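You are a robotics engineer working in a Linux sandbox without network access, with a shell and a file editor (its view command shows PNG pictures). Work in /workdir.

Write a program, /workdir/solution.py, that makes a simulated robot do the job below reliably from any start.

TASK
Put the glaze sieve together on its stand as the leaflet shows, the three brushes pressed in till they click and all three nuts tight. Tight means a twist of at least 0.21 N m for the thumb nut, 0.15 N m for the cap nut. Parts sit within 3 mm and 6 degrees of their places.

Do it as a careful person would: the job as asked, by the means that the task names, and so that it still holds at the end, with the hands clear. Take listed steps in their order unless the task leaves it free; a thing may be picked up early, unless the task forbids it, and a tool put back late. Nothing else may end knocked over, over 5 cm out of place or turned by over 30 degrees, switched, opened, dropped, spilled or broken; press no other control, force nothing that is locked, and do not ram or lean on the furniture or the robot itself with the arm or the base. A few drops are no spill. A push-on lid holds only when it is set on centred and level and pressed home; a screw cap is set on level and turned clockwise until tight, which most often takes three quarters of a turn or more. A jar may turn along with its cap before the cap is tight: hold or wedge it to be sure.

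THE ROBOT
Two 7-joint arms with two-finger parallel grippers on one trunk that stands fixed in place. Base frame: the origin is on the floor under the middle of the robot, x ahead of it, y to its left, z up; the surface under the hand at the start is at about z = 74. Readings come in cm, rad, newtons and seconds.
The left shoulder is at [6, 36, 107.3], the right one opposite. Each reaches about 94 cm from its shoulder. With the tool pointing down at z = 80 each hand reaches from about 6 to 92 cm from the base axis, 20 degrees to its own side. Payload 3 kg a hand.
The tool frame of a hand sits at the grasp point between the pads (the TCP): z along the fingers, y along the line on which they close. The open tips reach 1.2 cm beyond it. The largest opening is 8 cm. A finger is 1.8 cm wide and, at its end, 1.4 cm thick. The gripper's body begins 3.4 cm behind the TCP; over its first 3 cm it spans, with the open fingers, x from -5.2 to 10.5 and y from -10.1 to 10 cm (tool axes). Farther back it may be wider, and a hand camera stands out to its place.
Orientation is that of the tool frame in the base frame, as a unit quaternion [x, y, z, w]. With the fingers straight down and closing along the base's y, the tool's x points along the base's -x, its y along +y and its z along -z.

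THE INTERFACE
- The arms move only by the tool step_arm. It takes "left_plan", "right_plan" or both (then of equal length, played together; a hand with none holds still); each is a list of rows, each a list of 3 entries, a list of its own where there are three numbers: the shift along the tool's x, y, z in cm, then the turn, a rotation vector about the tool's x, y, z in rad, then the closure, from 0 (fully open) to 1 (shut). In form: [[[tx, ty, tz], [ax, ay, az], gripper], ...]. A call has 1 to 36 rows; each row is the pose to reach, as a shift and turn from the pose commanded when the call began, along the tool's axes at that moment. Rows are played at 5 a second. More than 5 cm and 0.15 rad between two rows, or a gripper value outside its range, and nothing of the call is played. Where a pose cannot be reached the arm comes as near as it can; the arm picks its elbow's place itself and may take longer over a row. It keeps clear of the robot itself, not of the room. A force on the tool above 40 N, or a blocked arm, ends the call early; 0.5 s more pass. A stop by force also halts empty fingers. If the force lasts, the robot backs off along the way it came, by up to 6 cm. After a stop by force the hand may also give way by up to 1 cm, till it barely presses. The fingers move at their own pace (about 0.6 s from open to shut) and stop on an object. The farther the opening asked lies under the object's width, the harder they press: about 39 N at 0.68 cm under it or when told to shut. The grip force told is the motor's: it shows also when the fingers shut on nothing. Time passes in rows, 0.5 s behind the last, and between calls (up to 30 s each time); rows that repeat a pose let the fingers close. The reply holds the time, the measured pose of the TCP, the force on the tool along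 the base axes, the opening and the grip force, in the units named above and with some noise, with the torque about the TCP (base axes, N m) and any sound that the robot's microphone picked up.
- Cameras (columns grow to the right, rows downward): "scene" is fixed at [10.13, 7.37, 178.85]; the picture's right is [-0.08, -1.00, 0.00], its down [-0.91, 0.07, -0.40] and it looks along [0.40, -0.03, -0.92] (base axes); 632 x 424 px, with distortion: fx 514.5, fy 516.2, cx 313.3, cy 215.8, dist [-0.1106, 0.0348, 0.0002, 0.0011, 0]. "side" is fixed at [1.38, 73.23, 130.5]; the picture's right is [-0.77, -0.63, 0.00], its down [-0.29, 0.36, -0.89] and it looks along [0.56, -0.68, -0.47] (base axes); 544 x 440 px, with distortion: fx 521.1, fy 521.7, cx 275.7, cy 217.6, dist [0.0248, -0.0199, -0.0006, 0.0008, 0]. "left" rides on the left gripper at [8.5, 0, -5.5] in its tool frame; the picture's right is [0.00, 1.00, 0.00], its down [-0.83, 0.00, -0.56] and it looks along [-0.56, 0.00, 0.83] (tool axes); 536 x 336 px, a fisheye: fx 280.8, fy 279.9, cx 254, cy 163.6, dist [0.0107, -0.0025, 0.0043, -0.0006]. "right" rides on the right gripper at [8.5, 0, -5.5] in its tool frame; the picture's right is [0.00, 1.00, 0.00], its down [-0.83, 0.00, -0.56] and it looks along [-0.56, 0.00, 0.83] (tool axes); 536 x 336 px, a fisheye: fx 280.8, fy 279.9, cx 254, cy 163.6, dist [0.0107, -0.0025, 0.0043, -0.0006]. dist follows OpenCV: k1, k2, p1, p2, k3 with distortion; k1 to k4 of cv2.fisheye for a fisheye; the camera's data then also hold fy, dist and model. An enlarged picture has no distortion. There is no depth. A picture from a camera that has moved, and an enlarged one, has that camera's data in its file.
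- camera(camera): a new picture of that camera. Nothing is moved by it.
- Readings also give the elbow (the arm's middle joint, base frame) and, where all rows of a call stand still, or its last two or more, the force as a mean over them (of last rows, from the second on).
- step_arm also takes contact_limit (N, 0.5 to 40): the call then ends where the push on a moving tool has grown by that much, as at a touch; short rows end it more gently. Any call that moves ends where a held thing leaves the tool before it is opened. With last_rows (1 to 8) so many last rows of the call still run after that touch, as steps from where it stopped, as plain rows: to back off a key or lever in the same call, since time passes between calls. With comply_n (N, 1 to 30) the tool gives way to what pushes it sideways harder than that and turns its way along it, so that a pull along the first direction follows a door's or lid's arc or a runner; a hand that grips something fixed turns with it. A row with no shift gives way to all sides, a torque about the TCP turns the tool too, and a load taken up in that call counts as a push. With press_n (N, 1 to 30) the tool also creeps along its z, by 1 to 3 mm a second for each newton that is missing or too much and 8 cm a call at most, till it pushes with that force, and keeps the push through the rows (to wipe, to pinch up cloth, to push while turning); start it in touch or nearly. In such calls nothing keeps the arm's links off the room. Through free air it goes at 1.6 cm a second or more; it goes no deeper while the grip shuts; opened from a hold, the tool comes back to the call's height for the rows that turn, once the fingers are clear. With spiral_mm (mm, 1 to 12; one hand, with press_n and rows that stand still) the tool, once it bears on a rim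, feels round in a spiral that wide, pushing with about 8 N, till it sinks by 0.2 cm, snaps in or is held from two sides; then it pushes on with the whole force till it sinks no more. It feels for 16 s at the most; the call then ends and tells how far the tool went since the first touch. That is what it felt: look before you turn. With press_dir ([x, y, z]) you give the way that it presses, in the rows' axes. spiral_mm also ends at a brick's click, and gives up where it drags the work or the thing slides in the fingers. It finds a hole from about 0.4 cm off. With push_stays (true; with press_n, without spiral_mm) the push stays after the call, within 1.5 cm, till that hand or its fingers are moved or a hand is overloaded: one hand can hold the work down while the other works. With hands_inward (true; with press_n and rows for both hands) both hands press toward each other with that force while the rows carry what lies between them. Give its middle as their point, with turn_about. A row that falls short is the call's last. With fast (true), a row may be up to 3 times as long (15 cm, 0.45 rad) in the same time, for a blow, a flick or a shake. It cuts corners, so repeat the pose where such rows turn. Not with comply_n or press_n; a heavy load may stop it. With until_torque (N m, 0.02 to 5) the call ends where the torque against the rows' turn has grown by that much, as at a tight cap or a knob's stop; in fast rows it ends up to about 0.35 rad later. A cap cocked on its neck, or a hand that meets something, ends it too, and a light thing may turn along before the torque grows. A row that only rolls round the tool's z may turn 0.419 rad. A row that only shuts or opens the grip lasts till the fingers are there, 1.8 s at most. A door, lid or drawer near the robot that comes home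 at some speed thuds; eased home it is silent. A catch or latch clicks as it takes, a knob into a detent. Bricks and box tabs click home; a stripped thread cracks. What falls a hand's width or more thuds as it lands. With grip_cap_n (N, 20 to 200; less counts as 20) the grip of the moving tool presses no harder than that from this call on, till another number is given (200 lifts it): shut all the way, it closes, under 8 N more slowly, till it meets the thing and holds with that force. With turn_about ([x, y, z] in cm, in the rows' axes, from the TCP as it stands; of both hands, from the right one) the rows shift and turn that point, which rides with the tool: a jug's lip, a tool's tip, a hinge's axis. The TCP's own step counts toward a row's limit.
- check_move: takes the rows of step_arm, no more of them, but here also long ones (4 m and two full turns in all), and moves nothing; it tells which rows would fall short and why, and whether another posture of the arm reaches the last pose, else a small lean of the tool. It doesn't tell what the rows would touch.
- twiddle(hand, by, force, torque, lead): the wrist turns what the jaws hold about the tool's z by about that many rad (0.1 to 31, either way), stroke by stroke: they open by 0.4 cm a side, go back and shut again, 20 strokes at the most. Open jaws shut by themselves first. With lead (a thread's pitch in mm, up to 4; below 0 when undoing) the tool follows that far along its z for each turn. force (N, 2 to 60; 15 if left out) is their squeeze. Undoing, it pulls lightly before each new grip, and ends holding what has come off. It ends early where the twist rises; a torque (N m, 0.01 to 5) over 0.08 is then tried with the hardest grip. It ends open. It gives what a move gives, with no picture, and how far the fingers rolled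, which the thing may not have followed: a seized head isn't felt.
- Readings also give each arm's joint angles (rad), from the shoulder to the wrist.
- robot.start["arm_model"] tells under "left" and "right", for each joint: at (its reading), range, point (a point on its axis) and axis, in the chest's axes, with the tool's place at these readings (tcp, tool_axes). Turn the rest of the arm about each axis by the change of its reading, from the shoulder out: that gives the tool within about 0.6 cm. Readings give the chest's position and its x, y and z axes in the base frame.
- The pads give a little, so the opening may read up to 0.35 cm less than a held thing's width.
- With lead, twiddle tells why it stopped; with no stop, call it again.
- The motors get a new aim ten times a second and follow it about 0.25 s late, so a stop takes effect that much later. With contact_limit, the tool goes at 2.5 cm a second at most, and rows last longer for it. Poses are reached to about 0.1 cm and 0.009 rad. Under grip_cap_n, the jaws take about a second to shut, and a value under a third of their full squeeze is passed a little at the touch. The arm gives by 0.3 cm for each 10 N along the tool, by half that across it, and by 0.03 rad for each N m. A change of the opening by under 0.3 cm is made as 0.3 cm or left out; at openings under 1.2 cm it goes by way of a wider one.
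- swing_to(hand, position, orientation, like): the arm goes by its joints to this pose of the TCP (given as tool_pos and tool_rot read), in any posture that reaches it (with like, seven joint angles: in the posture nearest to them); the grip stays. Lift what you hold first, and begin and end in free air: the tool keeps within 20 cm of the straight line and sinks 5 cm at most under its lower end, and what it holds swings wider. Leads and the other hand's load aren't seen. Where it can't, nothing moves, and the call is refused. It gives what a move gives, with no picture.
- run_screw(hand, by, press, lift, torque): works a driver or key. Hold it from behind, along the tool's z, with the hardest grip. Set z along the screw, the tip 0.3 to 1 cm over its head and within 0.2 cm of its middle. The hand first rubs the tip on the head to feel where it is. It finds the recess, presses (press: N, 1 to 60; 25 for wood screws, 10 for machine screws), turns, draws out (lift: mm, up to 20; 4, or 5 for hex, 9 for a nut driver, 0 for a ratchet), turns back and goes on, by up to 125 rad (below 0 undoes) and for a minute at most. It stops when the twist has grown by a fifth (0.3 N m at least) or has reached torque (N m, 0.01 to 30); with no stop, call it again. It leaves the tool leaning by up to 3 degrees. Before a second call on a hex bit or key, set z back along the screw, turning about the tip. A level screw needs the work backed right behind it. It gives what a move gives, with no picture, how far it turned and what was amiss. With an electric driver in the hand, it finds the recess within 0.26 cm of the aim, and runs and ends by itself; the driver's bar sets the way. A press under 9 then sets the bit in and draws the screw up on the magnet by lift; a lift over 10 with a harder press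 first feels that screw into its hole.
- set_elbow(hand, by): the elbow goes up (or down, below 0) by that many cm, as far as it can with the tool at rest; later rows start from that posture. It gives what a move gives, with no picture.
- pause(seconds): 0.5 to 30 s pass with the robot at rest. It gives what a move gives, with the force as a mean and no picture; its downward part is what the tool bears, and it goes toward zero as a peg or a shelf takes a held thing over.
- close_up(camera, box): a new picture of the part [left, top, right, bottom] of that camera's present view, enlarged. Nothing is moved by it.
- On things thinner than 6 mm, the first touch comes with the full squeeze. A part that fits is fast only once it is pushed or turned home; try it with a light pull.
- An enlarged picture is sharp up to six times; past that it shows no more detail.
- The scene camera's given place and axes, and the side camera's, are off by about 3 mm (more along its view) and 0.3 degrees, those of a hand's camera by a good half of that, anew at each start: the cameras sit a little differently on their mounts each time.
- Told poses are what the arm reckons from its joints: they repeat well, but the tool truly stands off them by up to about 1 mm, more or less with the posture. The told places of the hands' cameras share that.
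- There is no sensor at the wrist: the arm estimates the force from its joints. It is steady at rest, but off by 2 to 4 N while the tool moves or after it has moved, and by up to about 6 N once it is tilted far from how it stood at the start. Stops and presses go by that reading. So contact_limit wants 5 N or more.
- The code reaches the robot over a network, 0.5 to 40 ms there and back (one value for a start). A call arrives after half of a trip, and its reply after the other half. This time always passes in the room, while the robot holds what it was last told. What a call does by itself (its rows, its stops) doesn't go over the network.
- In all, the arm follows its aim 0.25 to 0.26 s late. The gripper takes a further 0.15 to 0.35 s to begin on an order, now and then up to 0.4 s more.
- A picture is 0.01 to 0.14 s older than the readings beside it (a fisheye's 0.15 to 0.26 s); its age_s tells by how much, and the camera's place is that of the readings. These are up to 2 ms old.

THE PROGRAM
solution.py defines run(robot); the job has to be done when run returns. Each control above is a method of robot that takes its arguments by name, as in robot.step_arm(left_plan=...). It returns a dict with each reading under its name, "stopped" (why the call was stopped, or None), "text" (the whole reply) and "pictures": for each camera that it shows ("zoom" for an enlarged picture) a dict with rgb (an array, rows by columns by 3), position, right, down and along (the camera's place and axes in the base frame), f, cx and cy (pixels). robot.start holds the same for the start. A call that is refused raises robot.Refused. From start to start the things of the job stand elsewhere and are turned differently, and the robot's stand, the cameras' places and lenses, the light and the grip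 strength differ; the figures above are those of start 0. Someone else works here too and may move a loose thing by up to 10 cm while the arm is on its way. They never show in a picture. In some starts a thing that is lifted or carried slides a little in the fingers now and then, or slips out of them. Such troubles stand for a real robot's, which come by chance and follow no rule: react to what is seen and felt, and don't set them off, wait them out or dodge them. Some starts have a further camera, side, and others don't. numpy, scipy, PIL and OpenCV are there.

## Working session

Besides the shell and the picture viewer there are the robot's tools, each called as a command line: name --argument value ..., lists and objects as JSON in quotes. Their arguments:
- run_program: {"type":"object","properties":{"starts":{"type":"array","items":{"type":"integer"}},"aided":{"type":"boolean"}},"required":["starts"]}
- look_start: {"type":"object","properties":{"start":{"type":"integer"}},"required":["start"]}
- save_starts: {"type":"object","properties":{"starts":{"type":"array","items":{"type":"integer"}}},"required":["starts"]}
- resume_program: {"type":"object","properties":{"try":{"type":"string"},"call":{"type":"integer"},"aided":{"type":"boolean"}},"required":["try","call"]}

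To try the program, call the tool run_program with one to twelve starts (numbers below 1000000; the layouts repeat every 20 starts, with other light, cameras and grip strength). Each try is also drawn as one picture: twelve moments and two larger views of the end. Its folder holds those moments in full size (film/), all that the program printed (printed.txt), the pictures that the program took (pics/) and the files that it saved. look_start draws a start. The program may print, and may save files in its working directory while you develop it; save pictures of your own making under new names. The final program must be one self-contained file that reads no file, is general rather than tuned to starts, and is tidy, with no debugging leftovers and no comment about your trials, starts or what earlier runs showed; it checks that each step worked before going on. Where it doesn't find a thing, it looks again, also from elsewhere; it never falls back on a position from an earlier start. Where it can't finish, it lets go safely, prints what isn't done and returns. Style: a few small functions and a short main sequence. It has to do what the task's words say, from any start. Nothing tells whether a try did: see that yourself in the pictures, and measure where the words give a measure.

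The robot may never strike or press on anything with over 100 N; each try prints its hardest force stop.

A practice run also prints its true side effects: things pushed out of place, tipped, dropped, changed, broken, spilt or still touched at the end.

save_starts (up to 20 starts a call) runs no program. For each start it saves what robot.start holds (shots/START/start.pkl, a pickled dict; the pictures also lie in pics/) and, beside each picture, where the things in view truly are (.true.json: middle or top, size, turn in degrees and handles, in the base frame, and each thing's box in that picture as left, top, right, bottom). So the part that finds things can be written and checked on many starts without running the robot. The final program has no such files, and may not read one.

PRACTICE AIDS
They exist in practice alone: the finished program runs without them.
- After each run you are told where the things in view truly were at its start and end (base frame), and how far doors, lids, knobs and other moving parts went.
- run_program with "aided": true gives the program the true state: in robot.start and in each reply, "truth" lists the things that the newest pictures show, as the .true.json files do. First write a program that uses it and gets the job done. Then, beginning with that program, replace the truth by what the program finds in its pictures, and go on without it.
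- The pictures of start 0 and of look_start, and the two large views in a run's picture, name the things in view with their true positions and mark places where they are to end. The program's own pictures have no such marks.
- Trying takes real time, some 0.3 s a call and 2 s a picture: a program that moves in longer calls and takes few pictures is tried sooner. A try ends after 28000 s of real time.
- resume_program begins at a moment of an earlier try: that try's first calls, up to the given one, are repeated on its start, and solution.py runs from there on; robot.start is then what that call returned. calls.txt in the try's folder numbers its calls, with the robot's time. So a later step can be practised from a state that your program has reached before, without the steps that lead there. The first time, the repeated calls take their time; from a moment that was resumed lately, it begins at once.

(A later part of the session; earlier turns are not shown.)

```bash
cd /workdir && cat src/a_geo.py
```

```text
"""Assembles the glaze sieve on its stand, in the order of the leaflet.

Lengths are in cm and angles in degrees; a pose is a 4x4 matrix. Every thing is described by one
solid model, which serves to find it in pictures, to tell what hides what, and to keep the hands clear.
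"""
from collections import Counter
from contextlib import suppress
from dataclasses import dataclass, replace
from functools import lru_cache
from itertools import combinations, islice, product
from operator import attrgetter, itemgetter

import cv2
import numpy as np
from numpy.linalg import inv, norm
from scipy.spatial import ConvexHull
from scipy.spatial.transform import Rotation

TABLE = 74.0
first, by_cost = itemgetter(0), attrgetter("cost")


class Trouble(Exception):
    """A step did not work."""


# ---------------------------------------------------------------- poses

def pose(at=(0, 0, 0), yaw=0.0, tilt=0.0, spin=0.0):
    """A frame at a point, turned about z, then about its own y, then about its own z."""
    frame = np.eye(4)
    frame[:3, :3] = Rotation.from_euler("ZYZ", [yaw, tilt, spin], degrees=True).as_matrix()
    frame[:3, 3] = at
    return frame


def moved(frame, points):
    return np.asarray(points, float) @ frame[:3, :3].T + frame[:3, 3]


def raised(frame, height):
    return pose((0, 0, height)) @ frame


def gap(a, b):
    return norm(a[:3, 3] - b[:3, 3])


def unit(v):
    return v / (norm(v, axis=-1, keepdims=True) + 1e-12)


def heading(yaw):
    return np.array([np.cos(np.radians(yaw)), np.sin(np.radians(yaw)), 0.0])


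def bearing(v):
    return np.degrees(np.arctan2(v[1], v[0]))


def yaw_of(frame):
    return bearing(frame[:3, 1]) - 90


def tilt_of(frame):
    return np.degrees(np.arccos(np.clip(frame[2, 2], -1, 1)))


def wrap(angle, period=360):
    return (angle + period / 2) % period - period / 2


# ---------------------------------------------------------------- solids

class Round:
    """An upright cylinder or cone (r may be a pair: below, above). A cut is open above, and below at the foot."""

    def __init__(self, z0, z1, r, colour=None, at=(0, 0), cut=False):
        self.z, self.r = np.array([z0, z1], float), np.broadcast_to(r, 2).astype(float)
        self.at, self.colour, self.cut = np.array([*at, 0.0]), colour, cut
        self.bottom, self.top = (z0 or -3, z1 + 3) if cut else (z0, z1)

    def distance(self, p):
        radius = np.interp(p[..., 2], self.z, self.r)
        side = np.hypot(p[..., 0] - self.at[0], p[..., 1] - self.at[1]) - radius
        ends = np.maximum(self.bottom - p[..., 2], p[..., 2] - self.top)
        return np.where((side > 0) & (ends > 0), np.hypot(side, ends), np.maximum(side, ends))

    def ring(self, z, r, step):
        a = np.linspace(0, 2 * np.pi, int(2 * np.pi * r / step) + 4, endpoint=False)
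        out = np.c_[np.cos(a), np.sin(a), 0 * a]
        return self.at + r * out + (0, 0, z), np.cross((0, 0, 1), out)

    def edges(self, step, eye):
        """Points and directions of the two rims and of the two outlines seen from the eye."""
        lines = [self.ring(z, r, step) for z, r in zip(self.z, self.r)]
        away = eye - self.at - (0, 0, self.z[0])
        reach = self.r[0] + np.diff(self.r)[0] / np.diff(self.z)[0] * away[2]
        if abs(reach) < norm(away[:2]) and not self.cut:
            half = np.degrees(np.arccos(reach / norm(away[:2])))
            for out in (heading(bearing(away) - half), heading(bearing(away) + half)):
                lines.append(line(*(self.at + r * out + (0, 0, z) for z, r in zip(self.z, self.r)), step))
        return lines

    def surface(self, step):
        outline = [(0, self.z[0]), *zip(self.r, self.z), (0, self.z[1])]
        rings = [p for a, b in zip(outline, outline[1:])
                 for p in np.linspace(a, b, int(norm(np.subtract(a, b)) / step) + 2)]
        return np.vstack([self.ring(z, r, step)[0] for r, z in rings])


class Hull:
    """The convex solid round some corners. A cut goes right through along z."""

    def __init__(self, corners, colour=None, cut=False):
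        self.hull, self.colour, self.cut = ConvexHull(corners), colour, cut
        planes = np.unique(self.hull.equations.round(6), axis=0)
        self.planes = planes[planes[:, 2] == 0] if cut else planes

    def distance(self, p):
        return (p @ self.planes[:, :3].T + self.planes[:, 3]).max(axis=-1)

    def edges(self, step, eye):
        hull = self.hull
        return [line(*hull.points[np.delete(face, k)], step)
                for i, face in enumerate(hull.simplices) for k, j in enumerate(hull.neighbors[i])
                if i < j and hull.equations[i, :3] @ hull.equations[j, :3] < 0.6]

    def surface(self, step):
        points = []
        for corners in self.hull.points[self.hull.simplices]:
            n = int(norm(corners - np.roll(corners, 1, axis=0), axis=1).max() / step) + 1
            points.append(np.array([(i, j, n - i - j) for i in range(n + 1) for j in range(n + 1 - i)]) @ corners / n)
        return np.vstack(points)


def line(a, b, step):
    n = int(norm(b - a) / step) + 1
    return a + np.outer((np.arange(n) + 0.5) / n, b - a), np.tile(unit(b - a), (n, 1))


def box(x, y, z, colour=None, cut=False):
    return Hull(list(product(x, y, z)), colour, cut)


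def both(a):
    return -a, a


class Shape:
    """Solids that are added or cut away in their order."""

    def __init__(self, *solids):
        self.solids = solids
        self.colour = next((solid.colour for solid in solids if solid.colour), None)
        self.low, self.high = self.surface().min(axis=0), self.surface().max(axis=0)
        self.middle = (self.low + self.high) / 2
        self.radius = norm(self.surface() - self.middle, axis=1).max()

    def distance(self, p):
        d = np.full(p.shape[:-1], 99.0)
        for solid in self.solids:
            d = np.maximum(d, -solid.distance(p)) if solid.cut else np.minimum(d, solid.distance(p))
        return d

    def edges(self, step, eye):
        lines = [edge for solid in self.solids for edge in solid.edges(step, eye)]
        points, directions = (np.vstack(column) for column in zip(*lines))
        keep = thinned(points, step / 4)
        keep = keep[abs(self.distance(points[keep])) < 0.02]
        return points[keep], directions[keep]

    @lru_cache(maxsize=None)
    def surface(self, step=0.5, colour=None):
        points = np.vstack([s.surface(step) for s in self.solids if colour in (None, s.colour)])
        points = points[abs(self.distance(points)) < 0.02]
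        return points[thinned(points, step / 2)]


def thinned(points, step):
    return np.unique(np.round(points / step), axis=0, return_index=True)[1]


# ---------------------------------------------------------------- the things

POST = 9.7
RING_OUT = 3.3
KNOB = 5.2
RINGS = [RING_OUT * heading(a)[:2] for a in (0, 120, 240)]

STAND = Shape(
    Round(5.6, 7, 7.6, "green"), box(both(2), both(11.1), (5.6, 7), "green"),
    Round(6.4, 7, 6.2, cut=True), Round(0, 6.4, 5.3, cut=True), Round(0, 4.6, (3.2, 6.25)),
    *(solid for side in both(1) for solid in (
        box(both(5.5), (8.6 * side, 12 * side), (0, 0.6), "green"),
        box(both(2), (8.9 * side, 11.1 * side), (0.6, 5.6), "green"),
        Round(7, 13, 0.8, at=(0, POST * side)), Round(13, 15.45, 0.4, at=(0, POST * side)),
        Round(15.45, 15.6, (0.4, 0.3), at=(0, POST * side)))))
SCREEN = Shape(
    Round(0, 1.3, 6.1), Round(1.3, 1.4, (6.1, 6.0)), Round(0.4, 1.4, 5.3, "yellow", cut=True),
    Round(0.4, 1.8, 1.1), Round(1.8, 3.4, 0.6), Round(3.4, 3.6, (0.6, 0.45)))
ROTOR = Shape(
    *(Round(0, 0.7, 1.68, "orange", at) for at in RINGS), *(Round(0, 0.7, 1.17, at=at, cut=True) for at in RINGS),
    Round(0, 2.45, 1.2, "orange"), Round(2.45, 2.75, (1.2, 0.85), "orange"), Round(2.75, 7.5, 0.7),
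    box(both(0.5), both(0.5), (7.5, 8.47)), box(both(0.38), both(0.38), (8.3, 8.6)), Round(8.6, 9.7, 0.3))
BRUSH = Shape(
    Round(0, 1.05, (1.0, 1.05)), Round(1.05, 1.95, 1.1), Round(1.95, 3.2, 1.4, "blue"),
    Round(3.2, 3.35, (1.4, 1.25), "blue"))
HOPPER = Shape(
    Round(0, 1.4, 6.6, "white"), Round(1.4, 6, (6.6, 7.8), "white"),
    Round(0, 1.4, 6.2, "white", cut=True), Round(1.4, 6, (6.2, 7.4), "white", cut=True))
BRIDGE = Shape(
    box(both(11.2), both(1.7), (0, 1.2), "white"), Round(0, 1.2, 1.13, cut=True),
    *(Round(0, 1.2, 0.5, at=(x, 0), cut=True) for x in both(POST)))
BUSH = Shape(Round(0, 1.2, 1.08, "yellow"), Round(1.2, 2.2, 1.5, "yellow"), Round(0, 2.2, 0.76, cut=True))
NUT = Shape(Round(0, 0.42, 0.8, "black"), Round(0.42, 1.5, 1.48, "black"), Round(0, 1.5, 0.4, cut=True))
CRANK = Shape(
    Hull([(x, side * y, z) for x, y in ((-1.15, 0.8), (-0.7, 1.15), (5.7, 0.9), (6.25, 0.5))
          for side in both(1) for z in (0, 1.2)], "red"),
    box(both(0.54), both(0.54), (0, 1.2), cut=True), Round(1.2, 4.1, 0.85, at=(KNOB, 0)),
    Round(4.1, 4.6, (0.85, 0.6), at=(KNOB, 0)))
CAP = Shape(Round(0, 0.42, 0.8, "yellow"), Round(0.42, 1.7, 1.27, "yellow"))

# What rises over the stand once a part is on.
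OUTLINES = {"rotor": Shape(Round(8, 18, 0.8)), "hopper": Shape(Round(7, 13, 7.8)),
            "bridge": Shape(box(both(1.7), both(11.2), (13, 15.8))), "crank": Shape(Round(15.7, 20.3, 6.2))}


def panel(across, up):
    """The wedge under a rectangle of the leaflet's sloping face."""
    face = moved(pose(tilt=-55), list(product(up, across, [0])))
    return Hull(np.r_[face, face * (1, 1, 0)])


LEAFLET = Shape(panel(both(21), (0, 29.7)), panel(both(10.25), (0.7, 26.3)), panel((0, 20.5), (0.7, 26.3)),
                panel(both(20.5), (9.2, 17.8)))


def pads(width):
    return Shape(*(box(both(0.9), (side * width / 2, side * (width / 2 + 0.94)), (-0.47, 1.01)) for side in both(1)))


@lru_cache(maxsize=None)
def gripper(width):
    """A hand with this opening, in its tool frame."""
    def finger(side):
        def section(z, half, inner, outer):
            return [(x, side * (width / 2 + y), z) for x in both(half) for y in (inner, outer)]
        return (Hull(section(1.15, 0.9, 0, 1.45) + section(-0.8, 0.9, 0, 1.45)),
                Hull(section(-0.8, 0.9, 0.7, 1.45) + section(-2.5, 1.05, 1.7, 2.6)),
                Hull(section(-2.5, 1.05, 1.0, 2.6) + section(-3.4, 1.05, 1.0, 2.6)))

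    def profile(outline, half):
        return Hull([(x, y, z) for x, z in outline for y in both(half)])

    return Shape(
        *finger(-1), *finger(1),
        profile([(side * x, z) for x, z in ((2.05, -3.4), (2.6, -8), (3.15, -9.3), (3.15, -11.3)) for side in both(1)], 10.2),
        Round(-26, -11.2, 4.6), box(both(3.3), (0, 9.2), (-15, -11.3)), box((-5.2, -2.8), both(1.25), (-8.2, -4.6)),
        profile([(9.3, -4.8), (10.9, -7), (8.9, -8.4), (7.2, -6.3)], 1.3),
        profile([(2.6, -8.9), (2.9, -9.9), (8.2, -7.9), (7.8, -6.8)], 0.5))


WRIST = Shape(Round(-5.8, 13.3, 6), box((0, 20), both(6), (-5.8, 13.3)))


def distance_to(things, points, most=2.0):
    """How far each point lies from the nearest of the things, given as (shape, pose)."""
    flat = points.reshape(-1, 3)
    nearest = np.full(len(flat), most)
    for shape, frame in things:
        local = moved(inv(frame), flat)
        near = (abs(local - shape.middle) < shape.high - shape.middle + most).all(axis=1)
        if near.any():
            nearest[near] = np.minimum(nearest[near], shape.distance(local[near]))
    return nearest.reshape(points.shape[:-1])


@dataclass(eq=False)
class Grip:
    """A pose of the hand in a part's frame. Only a fitting grip serves to set the part in."""
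    hand: np.ndarray
    width: float
    cost: float
    fitting: bool

    @property
    def opening(self):
        return max(self.width + 1.2, 2.2)


def grips(width, tips, leans=(-35, -20, -10, 0, 10, 20, 30, 40, 55), x=0.0, yaws=(0,), cost=0.0, fitting=True):
    """Grips that lean about the line of closing, with the finger tips this high over the part's foot."""
    return [Grip(pose((x, 0, tips + heading(abs(lean)) @ (1.15, 0.9, 0)), yaw, 180 + lean),
                 width, cost + abs(lean) / 15, fitting) for lean in leans for yaw in yaws]


@dataclass(eq=False)
class Kind:
    name: str
    shape: Shape
    period: int     # it looks the same when turned by so much; 0 if it is round
    seat: float     # the height of its foot over the table once it is set in
    rise: float     # how far above that it begins to go in
    grips: list
    toppled: tuple  # the other ways in which it can lie, as (tilt, spin)

    def alike(self, frame):
        return [frame @ pose(yaw=spin) for spin in range(0, 360, self.period or 10)]

    def lying(self, yaw, tilt=0, spin=0):
        """Its pose when it rests on z = 0 with its middle over the origin."""
        turn = pose(yaw=yaw, tilt=tilt, spin=spin)
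        x, y, _ = moved(turn, self.shape.middle)
        return pose((-x, -y, -moved(turn, self.shape.surface())[:, 2].min())) @ turn

    def turns(self, tilt=0, spin=0):
        period = 360 if tilt % 180 else self.period
        return [self.lying(yaw, tilt, spin) for yaw in np.arange(0, period or 1, 35 / self.shape.radius)]


ROUND = range(0, 360, 10)
ON_SIDE_OR_HEAD = ((90, 0), (180, 0))
KINDS = {kind.name: kind for kind in (
    Kind("screen", SCREEN, 0, 6.4, 0.6, grips(1.15, 2.05, (-20, -10, 0, 10, 20, 30)), ()),
    Kind("rotor", ROTOR, 120, 8.2, 1.8, grips(1.35, 5.7, yaws=range(0, 120, 10)), ((108.6, 60),)),
    Kind("brush", BRUSH, 0, 6.95, 1.95, grips(2.7, 2.2), ON_SIDE_OR_HEAD),
    Kind("hopper", HOPPER, 0, 7.0, 0.8, grips(0.4, 4.5, (-45, 45, 55), 7.5, both(90)), ()),
    Kind("bridge", BRIDGE, 180, 13.0, 2.6, grips(3.4, 0.2, [35], 1) + grips(3.4, 0.2, [-24], -1.6, cost=2), ()),
    Kind("bush", BUSH, 0, 13.0, 4.9, grips(2.95, 1.35), ON_SIDE_OR_HEAD),
    Kind("thumb nut", NUT, 0, 15.0, 0.6, grips(2.9, 0.3), ON_SIDE_OR_HEAD),
    Kind("crank", CRANK, 360, 15.7, 2.2,
         grips(2.15, 0.2, (-20, -10, 0, 10), 0.6) + grips(1.7, 2.5, x=KNOB, yaws=ROUND, fitting=False),
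         ((90, 90), (90, -90))),
    Kind("cap nut", CAP, 0, 17.4, 0.5, grips(2.5, 0.4), ON_SIDE_OR_HEAD))}
```

```bash
cd /workdir && cat src/b_vision.py
```

```text
# ---------------------------------------------------------------- seeing

CELL = 0.2
HUES = {"red": (358, 10, 0.2), "orange": (20, 10, 0.25), "yellow": (44, 14, 0.2), "green": (183, 25, 0.06),
        "blue": (220, 15, 0.2)}


class Picture:
    """A camera picture that can be read at points of the room."""

    def __init__(self, data, correction=pose(), tint=1):
        self.data, self.eye = data, moved(correction, data["position"])
        self.axes = np.array([data["right"], data["down"], data["along"]]) @ correction[:3, :3].T
        self.rgb = np.float32(data["rgb"] / tint)
        self.size = np.array(self.rgb.shape[1::-1])

    def project(self, points):
        data, seen = self.data, (points - self.eye) @ self.axes.T
        flat = seen[..., :2] / np.maximum(seen[..., 2:], 0.05)
        if "dist" in data:
            r, k = norm(flat, axis=-1, keepdims=True) + 1e-9, data["dist"]
            t = np.arctan(r) if data.get("model") == "fisheye" else np.minimum(r, 1.5)
            flat = flat / r * t * (1 + k[0] * t ** 2 + k[1] * t ** 4)
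        return flat * (data["f"], data.get("fy", data["f"])) + (data["cx"], data["cy"])

    def grain(self, point):
        """The size of a pixel at that point."""
        return max((point - self.eye) @ self.axes[2], 1) / self.data["f"]

    def colours(self, grid, blur):
        smooth = cv2.GaussianBlur(self.rgb, (0, 0), blur)
        return cv2.remap(smooth, np.float32(self.project(grid)), None, cv2.INTER_LINEAR, borderMode=cv2.BORDER_REPLICATE)

    def box(self, point, radius):
        """The part of the picture that shows a ball round that point."""
        middle, half = self.project(point), radius / norm(point - self.eye) * self.data["f"]
        corners = np.clip([middle - half, middle + half], 0, self.size)
        if np.ptp(corners, axis=0).min() < 10:
            raise Trouble("it is out of sight")
        return corners.ravel().tolist()

    def frames(self, points):
        return (abs(self.project(points) - self.size / 2) < self.size / 2 - 3).all(axis=-1)

    def unhidden(self, points, things, depth=20):
        steps = np.r_[0.1, np.arange(0.25, depth, max(0.3, depth / 70))]
        steps = np.minimum(steps, norm(self.eye - points, axis=1, keepdims=True) - 2)
        rays = points[:, None] + steps[..., None] * unit(self.eye - points)[:, None]
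        return distance_to(things, rays, 0.1).min(axis=1, initial=1) > -0.02


def colour_cast(data):
    """How a camera tints the grey table."""
    picture, spots = Picture(data), np.array(list(product(range(36, 80, 2), range(-46, 47, 2), [TABLE])))
    grey = np.median(picture.colours(spots[None, picture.frames(spots)], 1)[0], axis=0)
    return grey / grey.mean()


def likeness(rgb, colour):
    """How much each pixel is of that colour, from 0 to 1."""
    hue, saturation, value = cv2.split(cv2.cvtColor(rgb, cv2.COLOR_RGB2HSV))
    if colour in HUES:
        middle, width, least = HUES[colour]
        return np.exp(-(wrap(hue - middle) / width) ** 4) * np.clip(saturation / least - 1, 0, 1)
    around = cv2.morphologyEx(value, cv2.MORPH_CLOSE if colour == "black" else cv2.MORPH_OPEN, np.ones((25, 25)))
    return np.clip(abs(np.log((value + 1) / (around + 1))) * 6 - 0.6, 0, 1) * (saturation * value < 0.25 * value + 5)


def edge_field(rgb):
    """Edges as complex numbers: twice the angle of their normal, with a length of up to 1."""
    light = np.log(rgb + 25)
    light -= 0.8 * cv2.GaussianBlur(light, (0, 0), 2)
    slope = (cv2.Sobel(light, -1, 1, 0) + 1j * cv2.Sobel(light, -1, 0, 1)) / 8
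    return (slope ** 2).sum(axis=2) / ((abs(slope) ** 2).sum(axis=2) + 0.05 ** 2)


def match_map(picture, shape, turns, centre, half):
    """For the places round a centre: how well the shape matches there, and in which of its turns."""
    level = centre[2] + moved(turns[0], shape.middle)[2]
    depth = picture.eye[2] - level

    def flattened(points):
        on_level = picture.eye + (points - picture.eye) * depth / (picture.eye[2] - points[:, 2:])
        return (on_level - centre)[:, :2] / CELL

    def cues(frame):
        def shown(points):
            return picture.unhidden(moved(frame, points), [(shape, frame)], 2 * shape.radius)
        points, directions = shape.edges(0.25 * shape.radius ** 0.6, moved(inv(frame), picture.eye))
        keep = shown(points)
        at, ahead = (flattened(moved(frame, p[keep])) for p in (points, points + directions / 100))
        yield "edge", at, -(unit(ahead - at) @ (1, -1j)) ** 2 / len(at)
        if shape.colour:
            points = shape.surface(0.6 * shape.radius ** 0.5, shape.colour)
            at = flattened(moved(frame, points[shown(points)]))
            yield "colour", at, np.full(len(at), 1 / max(len(at), 1))

    templates = [list(cues(pose(centre) @ turn)) for turn in turns]
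    margin = int(max(abs(at).max(initial=0) for template in templates for _, at, _ in template)) + 2
    span = np.arange(-half - margin, half + margin + 1) * CELL
    grid = np.dstack([*np.meshgrid(span + centre[0], span + centre[1]), np.full((len(span),) * 2, level)])
    rgb = picture.colours(grid, np.clip(0.6 * CELL / picture.grain(centre), 0.4, 8))
    maps = {"edge": edge_field(rgb), "colour": likeness(rgb, shape.colour)}

    def response(cue, at, weights):
        column, row = np.rint(at).astype(int).T + margin
        windows = np.lib.stride_tricks.sliding_window_view(maps[cue], (2 * half + 1,) * 2)
        found = np.tensordot(weights.astype(maps[cue].dtype), windows[row, column], 1).real
        return found if cue == "edge" else np.interp(found, (0, 0.6), (0.7 if shape.colour == "white" else 0.1, 1))

    scores = np.array([np.prod([response(*cue) for cue in template], axis=0) for template in templates])
    return scores.max(axis=0), scores.argmax(axis=0)


def scan(picture, shape, turns, centre, reach):
    """The likeliest poses of a shape that stands within reach of a centre, the best first."""
    tiles = int(np.ceil(reach / (norm(picture.eye - centre) * min(0.2, 0.5 / shape.middle[2]))))
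    half, found = int(reach / tiles / CELL) + 1, []
    for x, y in product(np.arange(1 - tiles, tiles, 2) * reach / tiles, repeat=2):
        tile = centre + np.array((x, y, 0))
        if tiles == 1 or picture.frames(tile + half * CELL * np.array(list(product((-1, 0, 1), (-1, 0, 1), [0])))).any():
            score, turn = match_map(picture, shape, turns, tile, half)
            for row, column in np.argwhere((score > 0.08) & (score == cv2.dilate(score, np.ones((7, 7))))):
                place = tile + CELL * np.array((column - half, row - half, 0))
                found.append((score[row, column], pose(place) @ turns[turn[row, column]]))
    return sorted(found, key=first, reverse=True)


def candidates(picture, shape, turns, centre, reach, others):
    """The results of a scan that are neither inside other things nor mostly hidden by them."""
    for match, frame in scan(picture, shape, turns, centre, reach):
        if distance_to(others, moved(frame, shape.middle)) > 0.85:
            if picture.unhidden(moved(frame, shape.surface(shape.radius / 2)), others, 35).mean() > 0.35:
                yield match, frame


def edge_marks(picture, shape, frame, others, reach):
    """The shape's visible edge points, the direction across each, and the picture's edges along that."""
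    grain = max(picture.grain(moved(frame, shape.middle)), 0.012)
    points, along = shape.edges(0.1 * shape.radius ** 0.5, moved(inv(frame), picture.eye))
    points, along = moved(frame, points), along @ frame[:3, :3].T
    across = np.cross(along, unit(points - picture.eye))
    keep = picture.frames(points) & (norm(across, axis=1) > 0.3)
    keep[keep] = picture.unhidden(points[keep], [(shape, frame), *others])
    if keep.sum() < 12:
        raise Trouble("it is out of sight")
    points, along, across = points[keep], along[keep], unit(across[keep])
    offsets = np.arange(-reach - 4 * grain, reach + 4 * grain, grain / 2)
    grid = points[:, None] + offsets[:, None] * across[:, None]
    light = np.log(25 + sum(picture.colours(grid + k * grain * along[:, None], 0.8) for k in (-2, 0, 2)) / 3)
    slope = norm(np.gradient(light, axis=1), axis=2)
    peaks = slope * (slope == cv2.dilate(slope, np.ones((1, 7))))
    best = np.argsort(-peaks, axis=1)[:, :6]
    strength = np.take_along_axis(peaks, best, axis=1) ** 2
    return points, across, offsets[best], strength / (strength + 0.015 ** 2), max(1.3 * grain, 0.03)


def fit(picture, shape, frame, spread, others=(), pivot=None):
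    """Lays the shape's edges on the picture's. Gives the pose and the share of the edges that were found.

    The spread tells how far off the pose may be: along and about the pivot's x, y and z.
    """
    pivot = pose(frame[:3, 3]) if pivot is None else pivot
    sigma = np.r_[spread[:3], np.radians(spread[3:])]
    reach = 2 * (sigma[:3].max() + sigma[3:].max() * shape.radius) + 0.1

    def changed(change):
        step = pose(change[:3] * sigma[:3])
        step[:3, :3] = Rotation.from_rotvec(change[3:] * sigma[3:]).as_matrix()
        return pivot @ step @ inv(pivot) @ frame

    change, trials = np.zeros(6), np.r_[np.zeros((1, 6)), np.random.default_rng(0).normal(size=(40, 6))]
    for scale in (1, 0.2):
        points, across, offsets, strength, blur = edge_marks(picture, shape, changed(change), others, reach * scale + 0.05)
        lever = np.c_[across @ pivot[:3, :3], np.cross(points - pivot[:3, 3], across) @ pivot[:3, :3]] * sigma
        offsets = offsets + (lever @ change)[:, None]
        guesses, trust = change + trials * scale, 40 / blur ** 2 / len(points)
        for width in np.r_[np.geomspace(max(reach * scale / 5, blur), blur, 7), blur, blur]:
            miss = offsets - (guesses @ lever.T)[..., None]
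            match = strength * np.exp(-0.5 * (miss / width) ** 2)
            miss, match = np.take_along_axis(miss, match.argmax(axis=2)[..., None], 2), match.max(axis=2)
            weighted = trust * match[:, None] * lever.T
            guesses = guesses + np.linalg.solve(weighted @ lever + np.eye(6), weighted @ miss - guesses[..., None])[..., 0]
        winner = np.argmax(match.mean(axis=1) - (guesses ** 2).sum(axis=1) / 120)
        change = guesses[winner]
    return changed(change), match[winner].mean()


def recognise(picture, kind, centre, reach, others):
    """How surely a part of this kind lies near the centre, from 0 to 1, and its pose."""
    best = 0, None
    for tilt, spin in ((0, 0), *kind.toppled):
        for match, frame in islice(candidates(picture, kind.shape, kind.turns(tilt, spin), centre, reach, others), 2):
            with suppress(Trouble):
                turn = 15 / kind.shape.radius if kind.period or tilt % 180 else 0
                frame, share = fit(picture, kind.shape, frame, (0.15, 0.15, 0, 0, 0, turn), others)
                sure = (match + 2 * share) / 3 - (0.04 if tilt else 0)
                best = max(best, (sure, frame), key=first)
    return best
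```

```bash
cd /workdir && cat src/c_arm.py
```

```text
# ---------------------------------------------------------------- the arms

class Skyline:
    """The height of the things over each spot: a hand that stays above it can come and go straight up."""
    CELL, SIZE = 0.2, 1200
    MARGINS = {1.6: 0, 0.8: 1, 0.4: 3}

    def __init__(self, things):
        top = np.full((self.SIZE, self.SIZE), TABLE, np.float32)
        for shape, frame in things:
            points = moved(frame, shape.surface())
            np.maximum.at(top, self.index(points), points[:, 2])
        self.tops = {margin: cv2.dilate(top, cv2.getStructuringElement(
            cv2.MORPH_ELLIPSE, (2 * round(margin / self.CELL) + 1,) * 2)) for margin in self.MARGINS}

    def index(self, points):
        return tuple(np.clip(np.rint(points[:, :2] / self.CELL + self.SIZE / 2), 0, self.SIZE - 1).astype(int).T)

    def room(self, points, margin=1.6):
        """How far the points could sink, with a margin to all sides."""
        return (points[:, 2] - self.tops[margin][self.index(points)]).min()

    def tightness(self, points):
        return next((cost for margin, cost in self.MARGINS.items() if self.room(points, margin) > 0.08), np.inf)


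class Arm:
    def __init__(self, robot, side, readings):
        self.robot, self.side, self.readings = robot, side, readings
        self.sign = 1 if side == "left" else -1
        self.shoulder = np.array([6, 36 * self.sign, 107.3])
        self.home = pose((35, 55 * self.sign, 110), 0, 180)
        self.lens, self.lens_frame = robot.camera(camera=side)["pictures"][side], self.frame
        self.correction, self.tint = pose(), colour_cast(self.lens)
        self.closure = float(np.clip(1 - self.width / 8, 0, 1))
        self.load, self.held, self.least_width = None, None, 0
        self.heard = ""

    @property
    def frame(self):
        frame = pose(self.readings[self.side + "_tool_pos"])
        frame[:3, :3] = Rotation.from_quat(self.readings[self.side + "_tool_rot"]).as_matrix()
        return frame

    @property
    def width(self):
        return self.readings[self.side + "_width"]

    @property
    def body(self):
        return gripper(round(self.width, 1)), self.frame

    def call(self, control, **arguments):
        reply = getattr(self.robot, control)(**arguments)
        self.readings.update(reply)
        self.heard += "".join(line for line in reply["text"].splitlines() if "heard" in line)
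        return reply

    def twist(self, place, yaw):
        """How far the wrist is turned from the middle of its range."""
        return wrap(yaw - bearing(place - self.shoulder) + 45 * self.sign)

    def coordinates(self, frame):
        """A hand pose as x, y, z, yaw, roll and lean, with the yaw inside the wrist's range."""
        place = frame[:3, 3]
        yaw, roll, tilt = Rotation.from_matrix(frame[:3, :3]).as_euler("ZXY", degrees=True)
        middle = bearing(place - self.shoulder) - 45 * self.sign
        return np.r_[place, middle + self.twist(place, yaw), roll, wrap(tilt - 180)]

    def strain(self, frame):
        """How awkward a hand pose is for this arm."""
        twist = abs(self.twist(frame[:3, 3], yaw_of(frame)))
        stretch = norm((moved(frame, (0, 0, -21)) - self.shoulder)[:2])
        if twist > 152 or stretch > 82:
            return np.inf
        return (twist / 130) ** 2 + max(0, stretch - 62, 40 - stretch) ** 2 / 70

    def wrist(self, frame):
        """Points on the wrist and the forearm for a hand pose; they stand out toward the other arm."""
        way = moved(frame, (0, 0, -20.7)) - self.shoulder
        forearm = pose(yaw=bearing(way), tilt=108 - norm(way[:2]))[:3, 0]
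        axle = unit(np.cross(forearm, frame[:3, 2]))
        middle = self.shoulder + way + 8.8 * np.cross(axle, frame[:3, 2])
        return middle - WRIST.surface(1.5) @ [forearm, np.cross(axle, forearm), axle * self.sign]

    def line(self, start, goal, step=4.0, turn=7.0):
        a, b = self.coordinates(start), self.coordinates(goal)
        count = int(max(norm((b - a)[:3]) / step, abs(b - a)[3:].sum() / turn)) + 1
        way = np.linspace(a, b, count + 1)[1:]
        frames = np.array([pose(place) for place in way[:, :3]])
        frames[:, :3, :3] = Rotation.from_euler("ZXY", way[:, 3:] + (0, 0, 180), degrees=True).as_matrix()
        return list(frames)

    def plan(self, frames):
        rows, last = [], np.zeros(3)
        for step in inv(self.frame) @ np.array(frames):
            turn = Rotation.from_matrix(step[:3, :3]).as_rotvec()
            last = turn + unit(turn) * 2 * np.pi * round((last - turn) @ unit(turn) / (2 * np.pi))
            rows.append([step[:3, 3].tolist(), last.tolist(), self.closure])
        return {self.side + "_plan": rows}

    def reaches(self, *goals):
        frames = [f for a, b in zip((self.frame, *goals), goals) for f in self.line(a, b, 40, 50)]
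        with suppress(self.robot.Refused):
            return "fall short" not in self.robot.check_move(**self.plan(frames))["text"]

    def follow(self, frames, **options):
        """Goes through the poses. Tells whether the hand got to the last one without being stopped."""
        for start in range(0, len(frames), 36):
            stopped = self.call("step_arm", **self.plan(frames[start:start + 36]), **options)["stopped"]
            if self.load and ("left the tool" in (stopped or "") or self.width < self.least_width):
                name, self.load = self.load.name, None
                raise Trouble(f"the {name} slipped out of the fingers")
            if stopped:
                return False
        return True

    def move(self, *goals, step=4.0, **options):
        frames = [f for a, b in zip((self.frame, *goals), goals) for f in self.line(a, b, step)]
        if not self.follow(frames, **options) or gap(self.frame, goals[-1]) > 1.5:
            raise Trouble(f"the {self.side} hand was held up on its way")

    def creep(self, goal):
        self.move(goal, step=0.5, contact_limit=12)

    def settle(self, goal):
        self.creep(goal)
        for _ in range(5):
            miss = (goal - self.frame)[:3, 3]
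            if norm(miss * (1, 1, 0.4)) > 0.05:
                self.follow([pose(0.6 * miss) @ self.frame])

    def lower(self, depth, force):
        """Pushes down, with this force at the most, and lets the push off."""
        goal = raised(self.frame, -depth)
        if self.follow(self.line(self.frame, goal, 0.15), contact_limit=force):
            self.follow([raised(self.frame, self.frame[2, 3] - goal[2, 3])])

    def travel(self, goal, sky):
        """Goes over the skyline to the goal, or to a pose straight above it."""
        points = self.body[0].surface()
        if self.load:
            points = np.r_[points, moved(self.held, self.load.shape.surface())]
        way = [self.frame, *self.line(self.frame, goal, 1.5 if self.load else 2.5)]
        heights = [f[2, 3] + (1.5 if self.load else 3) - sky.room(np.r_[moved(f, points), self.wrist(f)]) for f in way]
        heights[0], heights[-1] = max(heights[0], way[0][2, 3]), max(heights[-1], goal[2, 3])
        heights = [max(heights[max(i - 1, 0):i + 2]) for i in range(len(way))]
        heights = np.minimum(np.maximum.accumulate(heights), np.maximum.accumulate(heights[::-1])[::-1])
        way = [raised(f, height - f[2, 3]) for f, height in zip(way, heights)]
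        self.move(way[0], step=1.5)
        self.move(*way[1:], step=3)

    def open(self, width):
        self.load, self.closure = None, 1 - width / 8
        self.follow([self.frame] * 3)

    def grasp(self, kind, part, width):
        self.closure = 1
        self.follow([self.frame] * 4)
        if abs(self.width - width) > 0.3 + 0.05 * width:
            raise Trouble(f"the fingers missed the {kind.name}")
        self.load, self.held, self.least_width = kind, inv(self.frame) @ part, self.width / 2

    def view(self, point=None, radius=0):
        """A picture from the hand's camera: all of it, or enlarged round a point."""
        self.call("pause", seconds=0.5)
        if point is None:
            data = self.robot.camera(camera=self.side)["pictures"][self.side]
        else:
            part = Picture(self.lens, self.frame @ inv(self.lens_frame)).box(point, radius)
            data = self.robot.close_up(camera=self.side, box=part)["pictures"]["zoom"]
        return Picture(data, self.frame @ self.correction @ inv(self.frame), self.tint)

    def calibrate(self):
        """Learns how the camera sits on its mount from where it sees the finger pads."""
        for width in (4.5, 6, 3):
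            self.open(width)
            picture = self.view(self.frame[:3, 3], width / 2 + 2.5)
            seen, share = fit(picture, pads(self.width), self.frame, (0.2,) * 3 + (0.15,) * 3, pivot=pose(picture.eye))
            if share > 0.55:
                self.correction = inv(seen) @ self.frame
                return
        raise Trouble(f"the {self.side} camera does not show the fingers")
```

```bash
cd /workdir && sed -n 1,300p src/d_job.py
```

```text
# ---------------------------------------------------------------- the bench

SURE = 0.55
PARTS = ["screen", "rotor", *["brush"] * 3, "hopper", "bridge", "bush", *["thumb nut"] * 2, "crank", "cap nut"]


@dataclass(eq=False)
class Part:
    kind: Kind
    frame: np.ndarray

    @property
    def middle(self):
        return moved(self.frame, self.kind.shape.middle)

    @property
    def top(self):
        return moved(self.frame, self.kind.shape.surface())[:, 2].max()


def on_table(point):
    return np.array([point[0], point[1], TABLE])


class Bench:
    """The two arms and what is known of the things before them."""

    def __init__(self, robot):
        self.robot, readings = robot, dict(robot.start)
        self.arms = [Arm(robot, side, readings) for side in ("left", "right")]
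        self.correction = pose()
        self.stand = self.leaflet = self.scene = None
        self.loose, self.mounted, self.spots = [], [], []

    def things(self, *but):
        fixed = [(shape, frame) for shape, frame in ((STAND, self.stand), (LEAFLET, self.leaflet)) if frame is not None]
        return fixed + [(part.kind.shape, part.frame) for part in self.mounted + self.loose if part not in but]

    def sky(self, *but, more=()):
        margin = [] if self.leaflet is None else [(LEAFLET, self.leaflet @ pose((-0.6, 0, 0.3)))]
        return Skyline([*self.things(*but), *margin, *more])

    def part(self, name):
        return next(part for part in self.mounted if part.kind.name == name)

    def other(self, arm):
        return self.arms[1 - self.arms.index(arm)]

    def park(self, *arms):
        for arm in arms or self.arms:
            if gap(arm.frame, arm.home) > 3:
                arm.travel(arm.home, self.sky())

    def bring(self, arm, goal):
        """Takes a hand to a pose, coming down on it with care."""
        self.park(self.other(arm))
        arm.travel(goal, self.sky())
        above = raised(goal, arm.frame[2, 3] - goal[2, 3])
        if gap(above, goal) > 0.5:
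            arm.move(above)
        arm.creep(goal)

    def overview(self, point=None, radius=0):
        """A picture from the scene camera: all of it, or enlarged round a point."""
        if point is None:
            data = self.scene = self.robot.camera(camera="scene")["pictures"]["scene"]
        else:
            part = Picture(self.scene, self.correction).box(point, radius)
            data = self.robot.close_up(camera="scene", box=part)["pictures"]["zoom"]
        return Picture(data, self.correction, colour_cast(self.scene))

    def viewpoints(self, centre):
        """Cameras to search with, one after the other: the scene camera, then the hands' from all round."""
        self.park()
        yield self.overview, centre, 55, []
        for x, y in ((12, 8), (12, -8), (-14, -8), (-14, 8), (0, 30), (0, -30)):
            arm, spot = self.arms[y < 0], centre + (x, y, 0)
            with suppress(Trouble):
                self.park(self.other(arm))
                arm.open(8)
                arm.travel(pose(spot + (0, 0, 30), bearing(spot - arm.shoulder), 150) @ pose((-5, 0, 0)), self.sky())
            yield arm.view, spot, 22, [arm.body]

    def find_fixture(self, name, shape, centre, reach):
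        turns = [pose(yaw=yaw) for yaw in np.arange(-32, 32, 50 / shape.radius)]
        for view, _, _, hand in self.viewpoints(on_table((58, 0))):
            best = 0, None
            for match, frame in scan(view(), shape, turns, centre, reach)[:3]:
                with suppress(Trouble):
                    close = view(moved(frame, shape.middle), shape.radius + 1)
                    frame, share = fit(close, shape, frame, (0.4, 0.4, 0, 0, 0, 1.5), hand)
                    best = max(best, (match + share, frame), key=first)
            if best[0] > 0.7:
                return best[1]
        raise Trouble(f"the {name} is nowhere to be seen")

    def measure_stand(self):
        """Takes the stand's place from a hand's camera, and with it the error of the scene camera."""
        arm = self.arms[int(self.stand[1, 3] < 0)]
        for yaw in (0, 40, -40):
            self.bring(arm, self.stand @ pose(yaw=yaw) @ pose((5, 0, 24), 0, 180))
            frame, share = fit(arm.view(moved(self.stand, (0, 0, 8)), 15), STAND, self.stand, (0.6, 0.6, 0, 0, 0, 1), [arm.body])
            if share > 0.5:
                self.correction = pose(frame[:3, 3] - self.stand[:3, 3])
                self.stand, self.leaflet = frame, self.correction @ self.leaflet
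                return
        raise Trouble("the stand can't be made out from near by")

    def sightings(self, view, whole, kind, count, centre, reach, things):
        """Looks closely at the likeliest places of a kind of part."""
        tried = []
        for _, frame in islice(candidates(whole, kind.shape, kind.turns(), centre, reach, things), 40):
            spot = moved(frame, kind.shape.middle)
            if len(tried) < count + 3 and all(norm(spot - other) > 2.5 for other in tried):
                tried.append(spot)
                with suppress(Trouble):
                    sure, frame = recognise(view(spot, kind.shape.radius + 5), kind, on_table(spot), 3, things)
                    if sure > SURE:
                        yield sure, Part(kind, frame)

    def survey(self, needed=None):
        """Finds the parts that are not on the stand yet."""
        wanted = Counter(PARTS) - Counter(part.kind.name for part in self.mounted)
        missing, seen = wanted, []
        for view, centre, reach, hand in self.viewpoints(self.stand[:3, 3]):
            whole, things = view(), self.things(*self.loose) + hand
            for name in missing:
                seen += self.sightings(view, whole, KINDS[name], wanted[name], centre, reach, things)
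            missing, self.loose = wanted.copy(), []
            for _, part in sorted(seen, key=first, reverse=True):
                if missing[part.kind.name] and distance_to(self.things(), part.middle) > 0.85:
                    self.loose.append(part)
                    missing -= Counter([part.kind.name])
            if not missing:
                return
        if needed and missing[needed] == wanted[needed]:
            raise Trouble(f"the {needed} is nowhere to be seen")

    def free_spot(self, part):
        """An open place between those where the parts lay, which both hands reach."""
        others = np.vstack([moved(frame, shape.surface())[:, :2] for shape, frame in self.things(part)])

        def merit(spot):
            stretch = max(norm((spot - arm.shoulder)[:2]) for arm in self.arms)
            return min(norm(others - spot[:2], axis=1).min(), 13) - max(stretch - 66, 0) / 2
        return max(self.spots, key=merit)


def get_ready(bench):
    bench.park()
    bench.stand = bench.find_fixture("stand", STAND, on_table((58, 0)), 28)
    bench.leaflet = bench.find_fixture("leaflet", LEAFLET, bench.stand[:3, 3] + (22, 0, 0), 18)
    for arm in bench.arms:
        arm.calibrate()
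    bench.measure_stand()
    bench.survey()
    bench.spots = [on_table((a.middle + b.middle) / 2) for a, b in combinations(bench.loose, 2)]


# ---------------------------------------------------------------- picking up and setting down

@dataclass(eq=False)
class Plan:
    cost: float
    part: Part
    arm: Arm
    grip: Grip
    pick: np.ndarray
    place: np.ndarray = None


def hand_options(bench, sky, frames, grip):
    """For a part in each of these poses: the arms that can hold it so, with the cost and the hand's pose."""
    for hand in (frame @ grip.hand for frame in frames):
        if abs(hand[2, 1]) < 0.15 and hand[2, 2] < -0.5:
            hand = above_table(hand, grip)
            tightness = sky.tightness(moved(hand, gripper(grip.opening).surface()))
            for arm in bench.arms:
                if (cost := tightness + arm.strain(hand)) < np.inf and sky.room(arm.wrist(hand)) > 0.2:
                    yield cost, arm, hand


def above_table(hand, grip):
    lowest = moved(hand, gripper(grip.opening).surface())[:, 2].min()
    return raised(hand, max(0, TABLE + 0.18 - lowest))


def ways_to_take(bench, sky, part, fitting=False):
    """The ways to take hold of a part, the easiest first."""
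    def on_part(hand):
        pad = moved(inv(part.frame) @ hand, (0, 0, 0.6))
        return (pad > part.kind.shape.low).all() and (pad < part.kind.shape.high).all()

    return sorted((Plan(cost + grip.cost + gap(arm.frame, hand) / 100, part, arm, grip, hand)
                   for grip in part.kind.grips if grip.fitting or not fitting
                   for cost, arm, hand in hand_options(bench, sky, part.kind.alike(part.frame), grip)
                   if on_part(hand)), key=by_cost)


def ways_to_carry(bench, sky, part, targets, fitting=False):
    """The ways to take a part to one of the target poses, the easiest first."""
    places = lru_cache(None)(lambda grip: sorted(hand_options(bench, sky, targets, grip), key=first))
    plans = (replace(plan, cost=plan.cost + cost, place=hand) for plan in ways_to_take(bench, sky, part, fitting)
             for cost, _, hand in [option for option in places(plan.grip) if option[1] is plan.arm][:2])
    return sorted(islice(plans, 150), key=by_cost)


def in_reach(bench, plans):
    for plan in plans[:40]:
        bench.park(bench.other(plan.arm))
        if plan.arm.reaches(raised(plan.pick, 15), plan.pick, raised(plan.pick, 15), raised(plan.place, 10), plan.place):
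            return plan


def plan_to_seat(bench, part, seat):
    return in_reach(bench, ways_to_carry(bench, bench.sky(part), part, part.kind.alike(seat), True))


def plan_to_open_spot(bench, part, seat=None):
    """A plan to stand a part in the open: a quarter turn more upright, or turned so that it can go to its seat."""
    kind, sky, spot = part.kind, bench.sky(part), bench.free_spot(part)
    tilt, spin = 90 * (tilt_of(part.frame) > 135), bearing(part.frame[2, :2] * (-1, 1))
    targets = [pose(spot, yaw) @ kind.lying(0, tilt, spin) for yaw in range(0, 360, 20)]
    if seat is not None and kind.period:
        targets = [target for target in targets if ways_to_carry(bench, sky, Part(kind, target), kind.alike(seat), True)]
    return in_reach(bench, ways_to_carry(bench, sky, part, targets))


def look_at(bench, arm, part):
    """Finds a loose part again with the hand's camera. Gives how far it is from where it was thought."""
    others, before = [*bench.things(part), arm.body], part.frame
    for reach in (2, 11):
        picture = arm.view(part.middle, part.kind.shape.radius + reach)
        sure, frame = recognise(picture, part.kind, on_table(part.middle), reach, others)
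        if sure > SURE:
            part.frame = nearest_spin(part.kind, frame, before)
            return norm(moved(part.frame - before, part.kind.shape.surface()), axis=1).max()
    raise Trouble(f"the {part.kind.name} is not where it was")


def nearest_spin(kind, frame, like):
    """The pose, among those that are the same for this kind of part, which is turned most like another."""
    turn = (inv(frame) @ like)[:2, :2]
    spin = bearing((turn[0, 0] + turn[1, 1], turn[1, 0] - turn[0, 1]))
    return frame @ pose(yaw=spin - wrap(spin, kind.period) if kind.period else spin)


def pick_up(bench, plan):
    """Takes hold of the part, unless it turns out to lie elsewhere."""
    arm, part, hold = plan.arm, plan.part, inv(plan.part.frame) @ plan.pick
    hover = part.top + 1.5 - moved(plan.pick, gripper(plan.grip.opening).surface())[:, 2].min()
    arm.open(plan.grip.opening)
    bench.bring(arm, raised(plan.pick, hover))
    if look_at(bench, arm, part) > 0.6:
        return False
    pick = above_table(part.frame @ hold, plan.grip)
    arm.creep(raised(pick, hover - 1))
    arm.settle(pick)
    arm.grasp(part.kind, part.frame, plan.grip.width)
    bench.loose.remove(part)
    return True


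def let_go(arm, opening):
    """Opens the fingers and lifts the hand off. Gives the part as it was left."""
    part = Part(arm.load, arm.frame @ arm.held)
    arm.open(opening)
    arm.move(raised(arm.frame, max(part.top + 3 - arm.frame[2, 3], 2)), step=0.8)
    return part


def stand_down(bench, arm, place):
    """Leaves the held part on the table."""
    def height(hand):
        return moved(hand @ arm.held, arm.load.shape.surface())[:, 2].min() - TABLE
    bench.bring(arm, raised(place, max(1.2 - height(place), 1)))
    arm.lower(height(arm.frame) + 0.1, 7)
    bench.loose.append(let_go(arm, arm.width + 1.4))
    look_at(bench, arm, bench.loose[-1])


def slide_out(bench, part, seat):
    """Draws a flat part along its length, under the shut finger tips, to where a hand can take it."""
    kind, sky, touches = part.kind, bench.sky(part), []
    face = kind.shape.surface()[kind.shape.surface()[:, 2] < 0.1] + (0, 0, 0.2)
    for shift in sorted(range(-24, 25, 3), key=abs)[1:]:
        way = [part.frame @ pose((x, 0, 0)) for x in np.linspace(0, shift, abs(shift) // 2 + 1)]
        onward = ways_to_carry(bench, sky, Part(kind, way[-1]), kind.alike(seat), True)
        if not onward or gap(way[-1], bench.stand) > 42 or any(sky.room(moved(f, face), 0.8) < 0 for f in way):
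            continue
        for grip in grips(0, kind.shape.high[2], (-20, 0, 20), 4 * np.sign(shift), range(0, 360, 15)):
            options = [{arm: cost for cost, arm, _ in hand_options(bench, sky, [f], grip)} for f in way]
            touches += [Plan(max(costs[arm] for costs in options) + grip.cost + onward[0].cost + abs(shift) / 6,
                             part, arm, grip, way[0] @ grip.hand, way[-1] @ grip.hand)
                        for arm in bench.arms if all(arm in costs for costs in options)]
    if not (plan := in_reach(bench, sorted(touches, key=by_cost))):
        raise Trouble(f"no hand can get at the {kind.name}")
    arm = plan.arm
```

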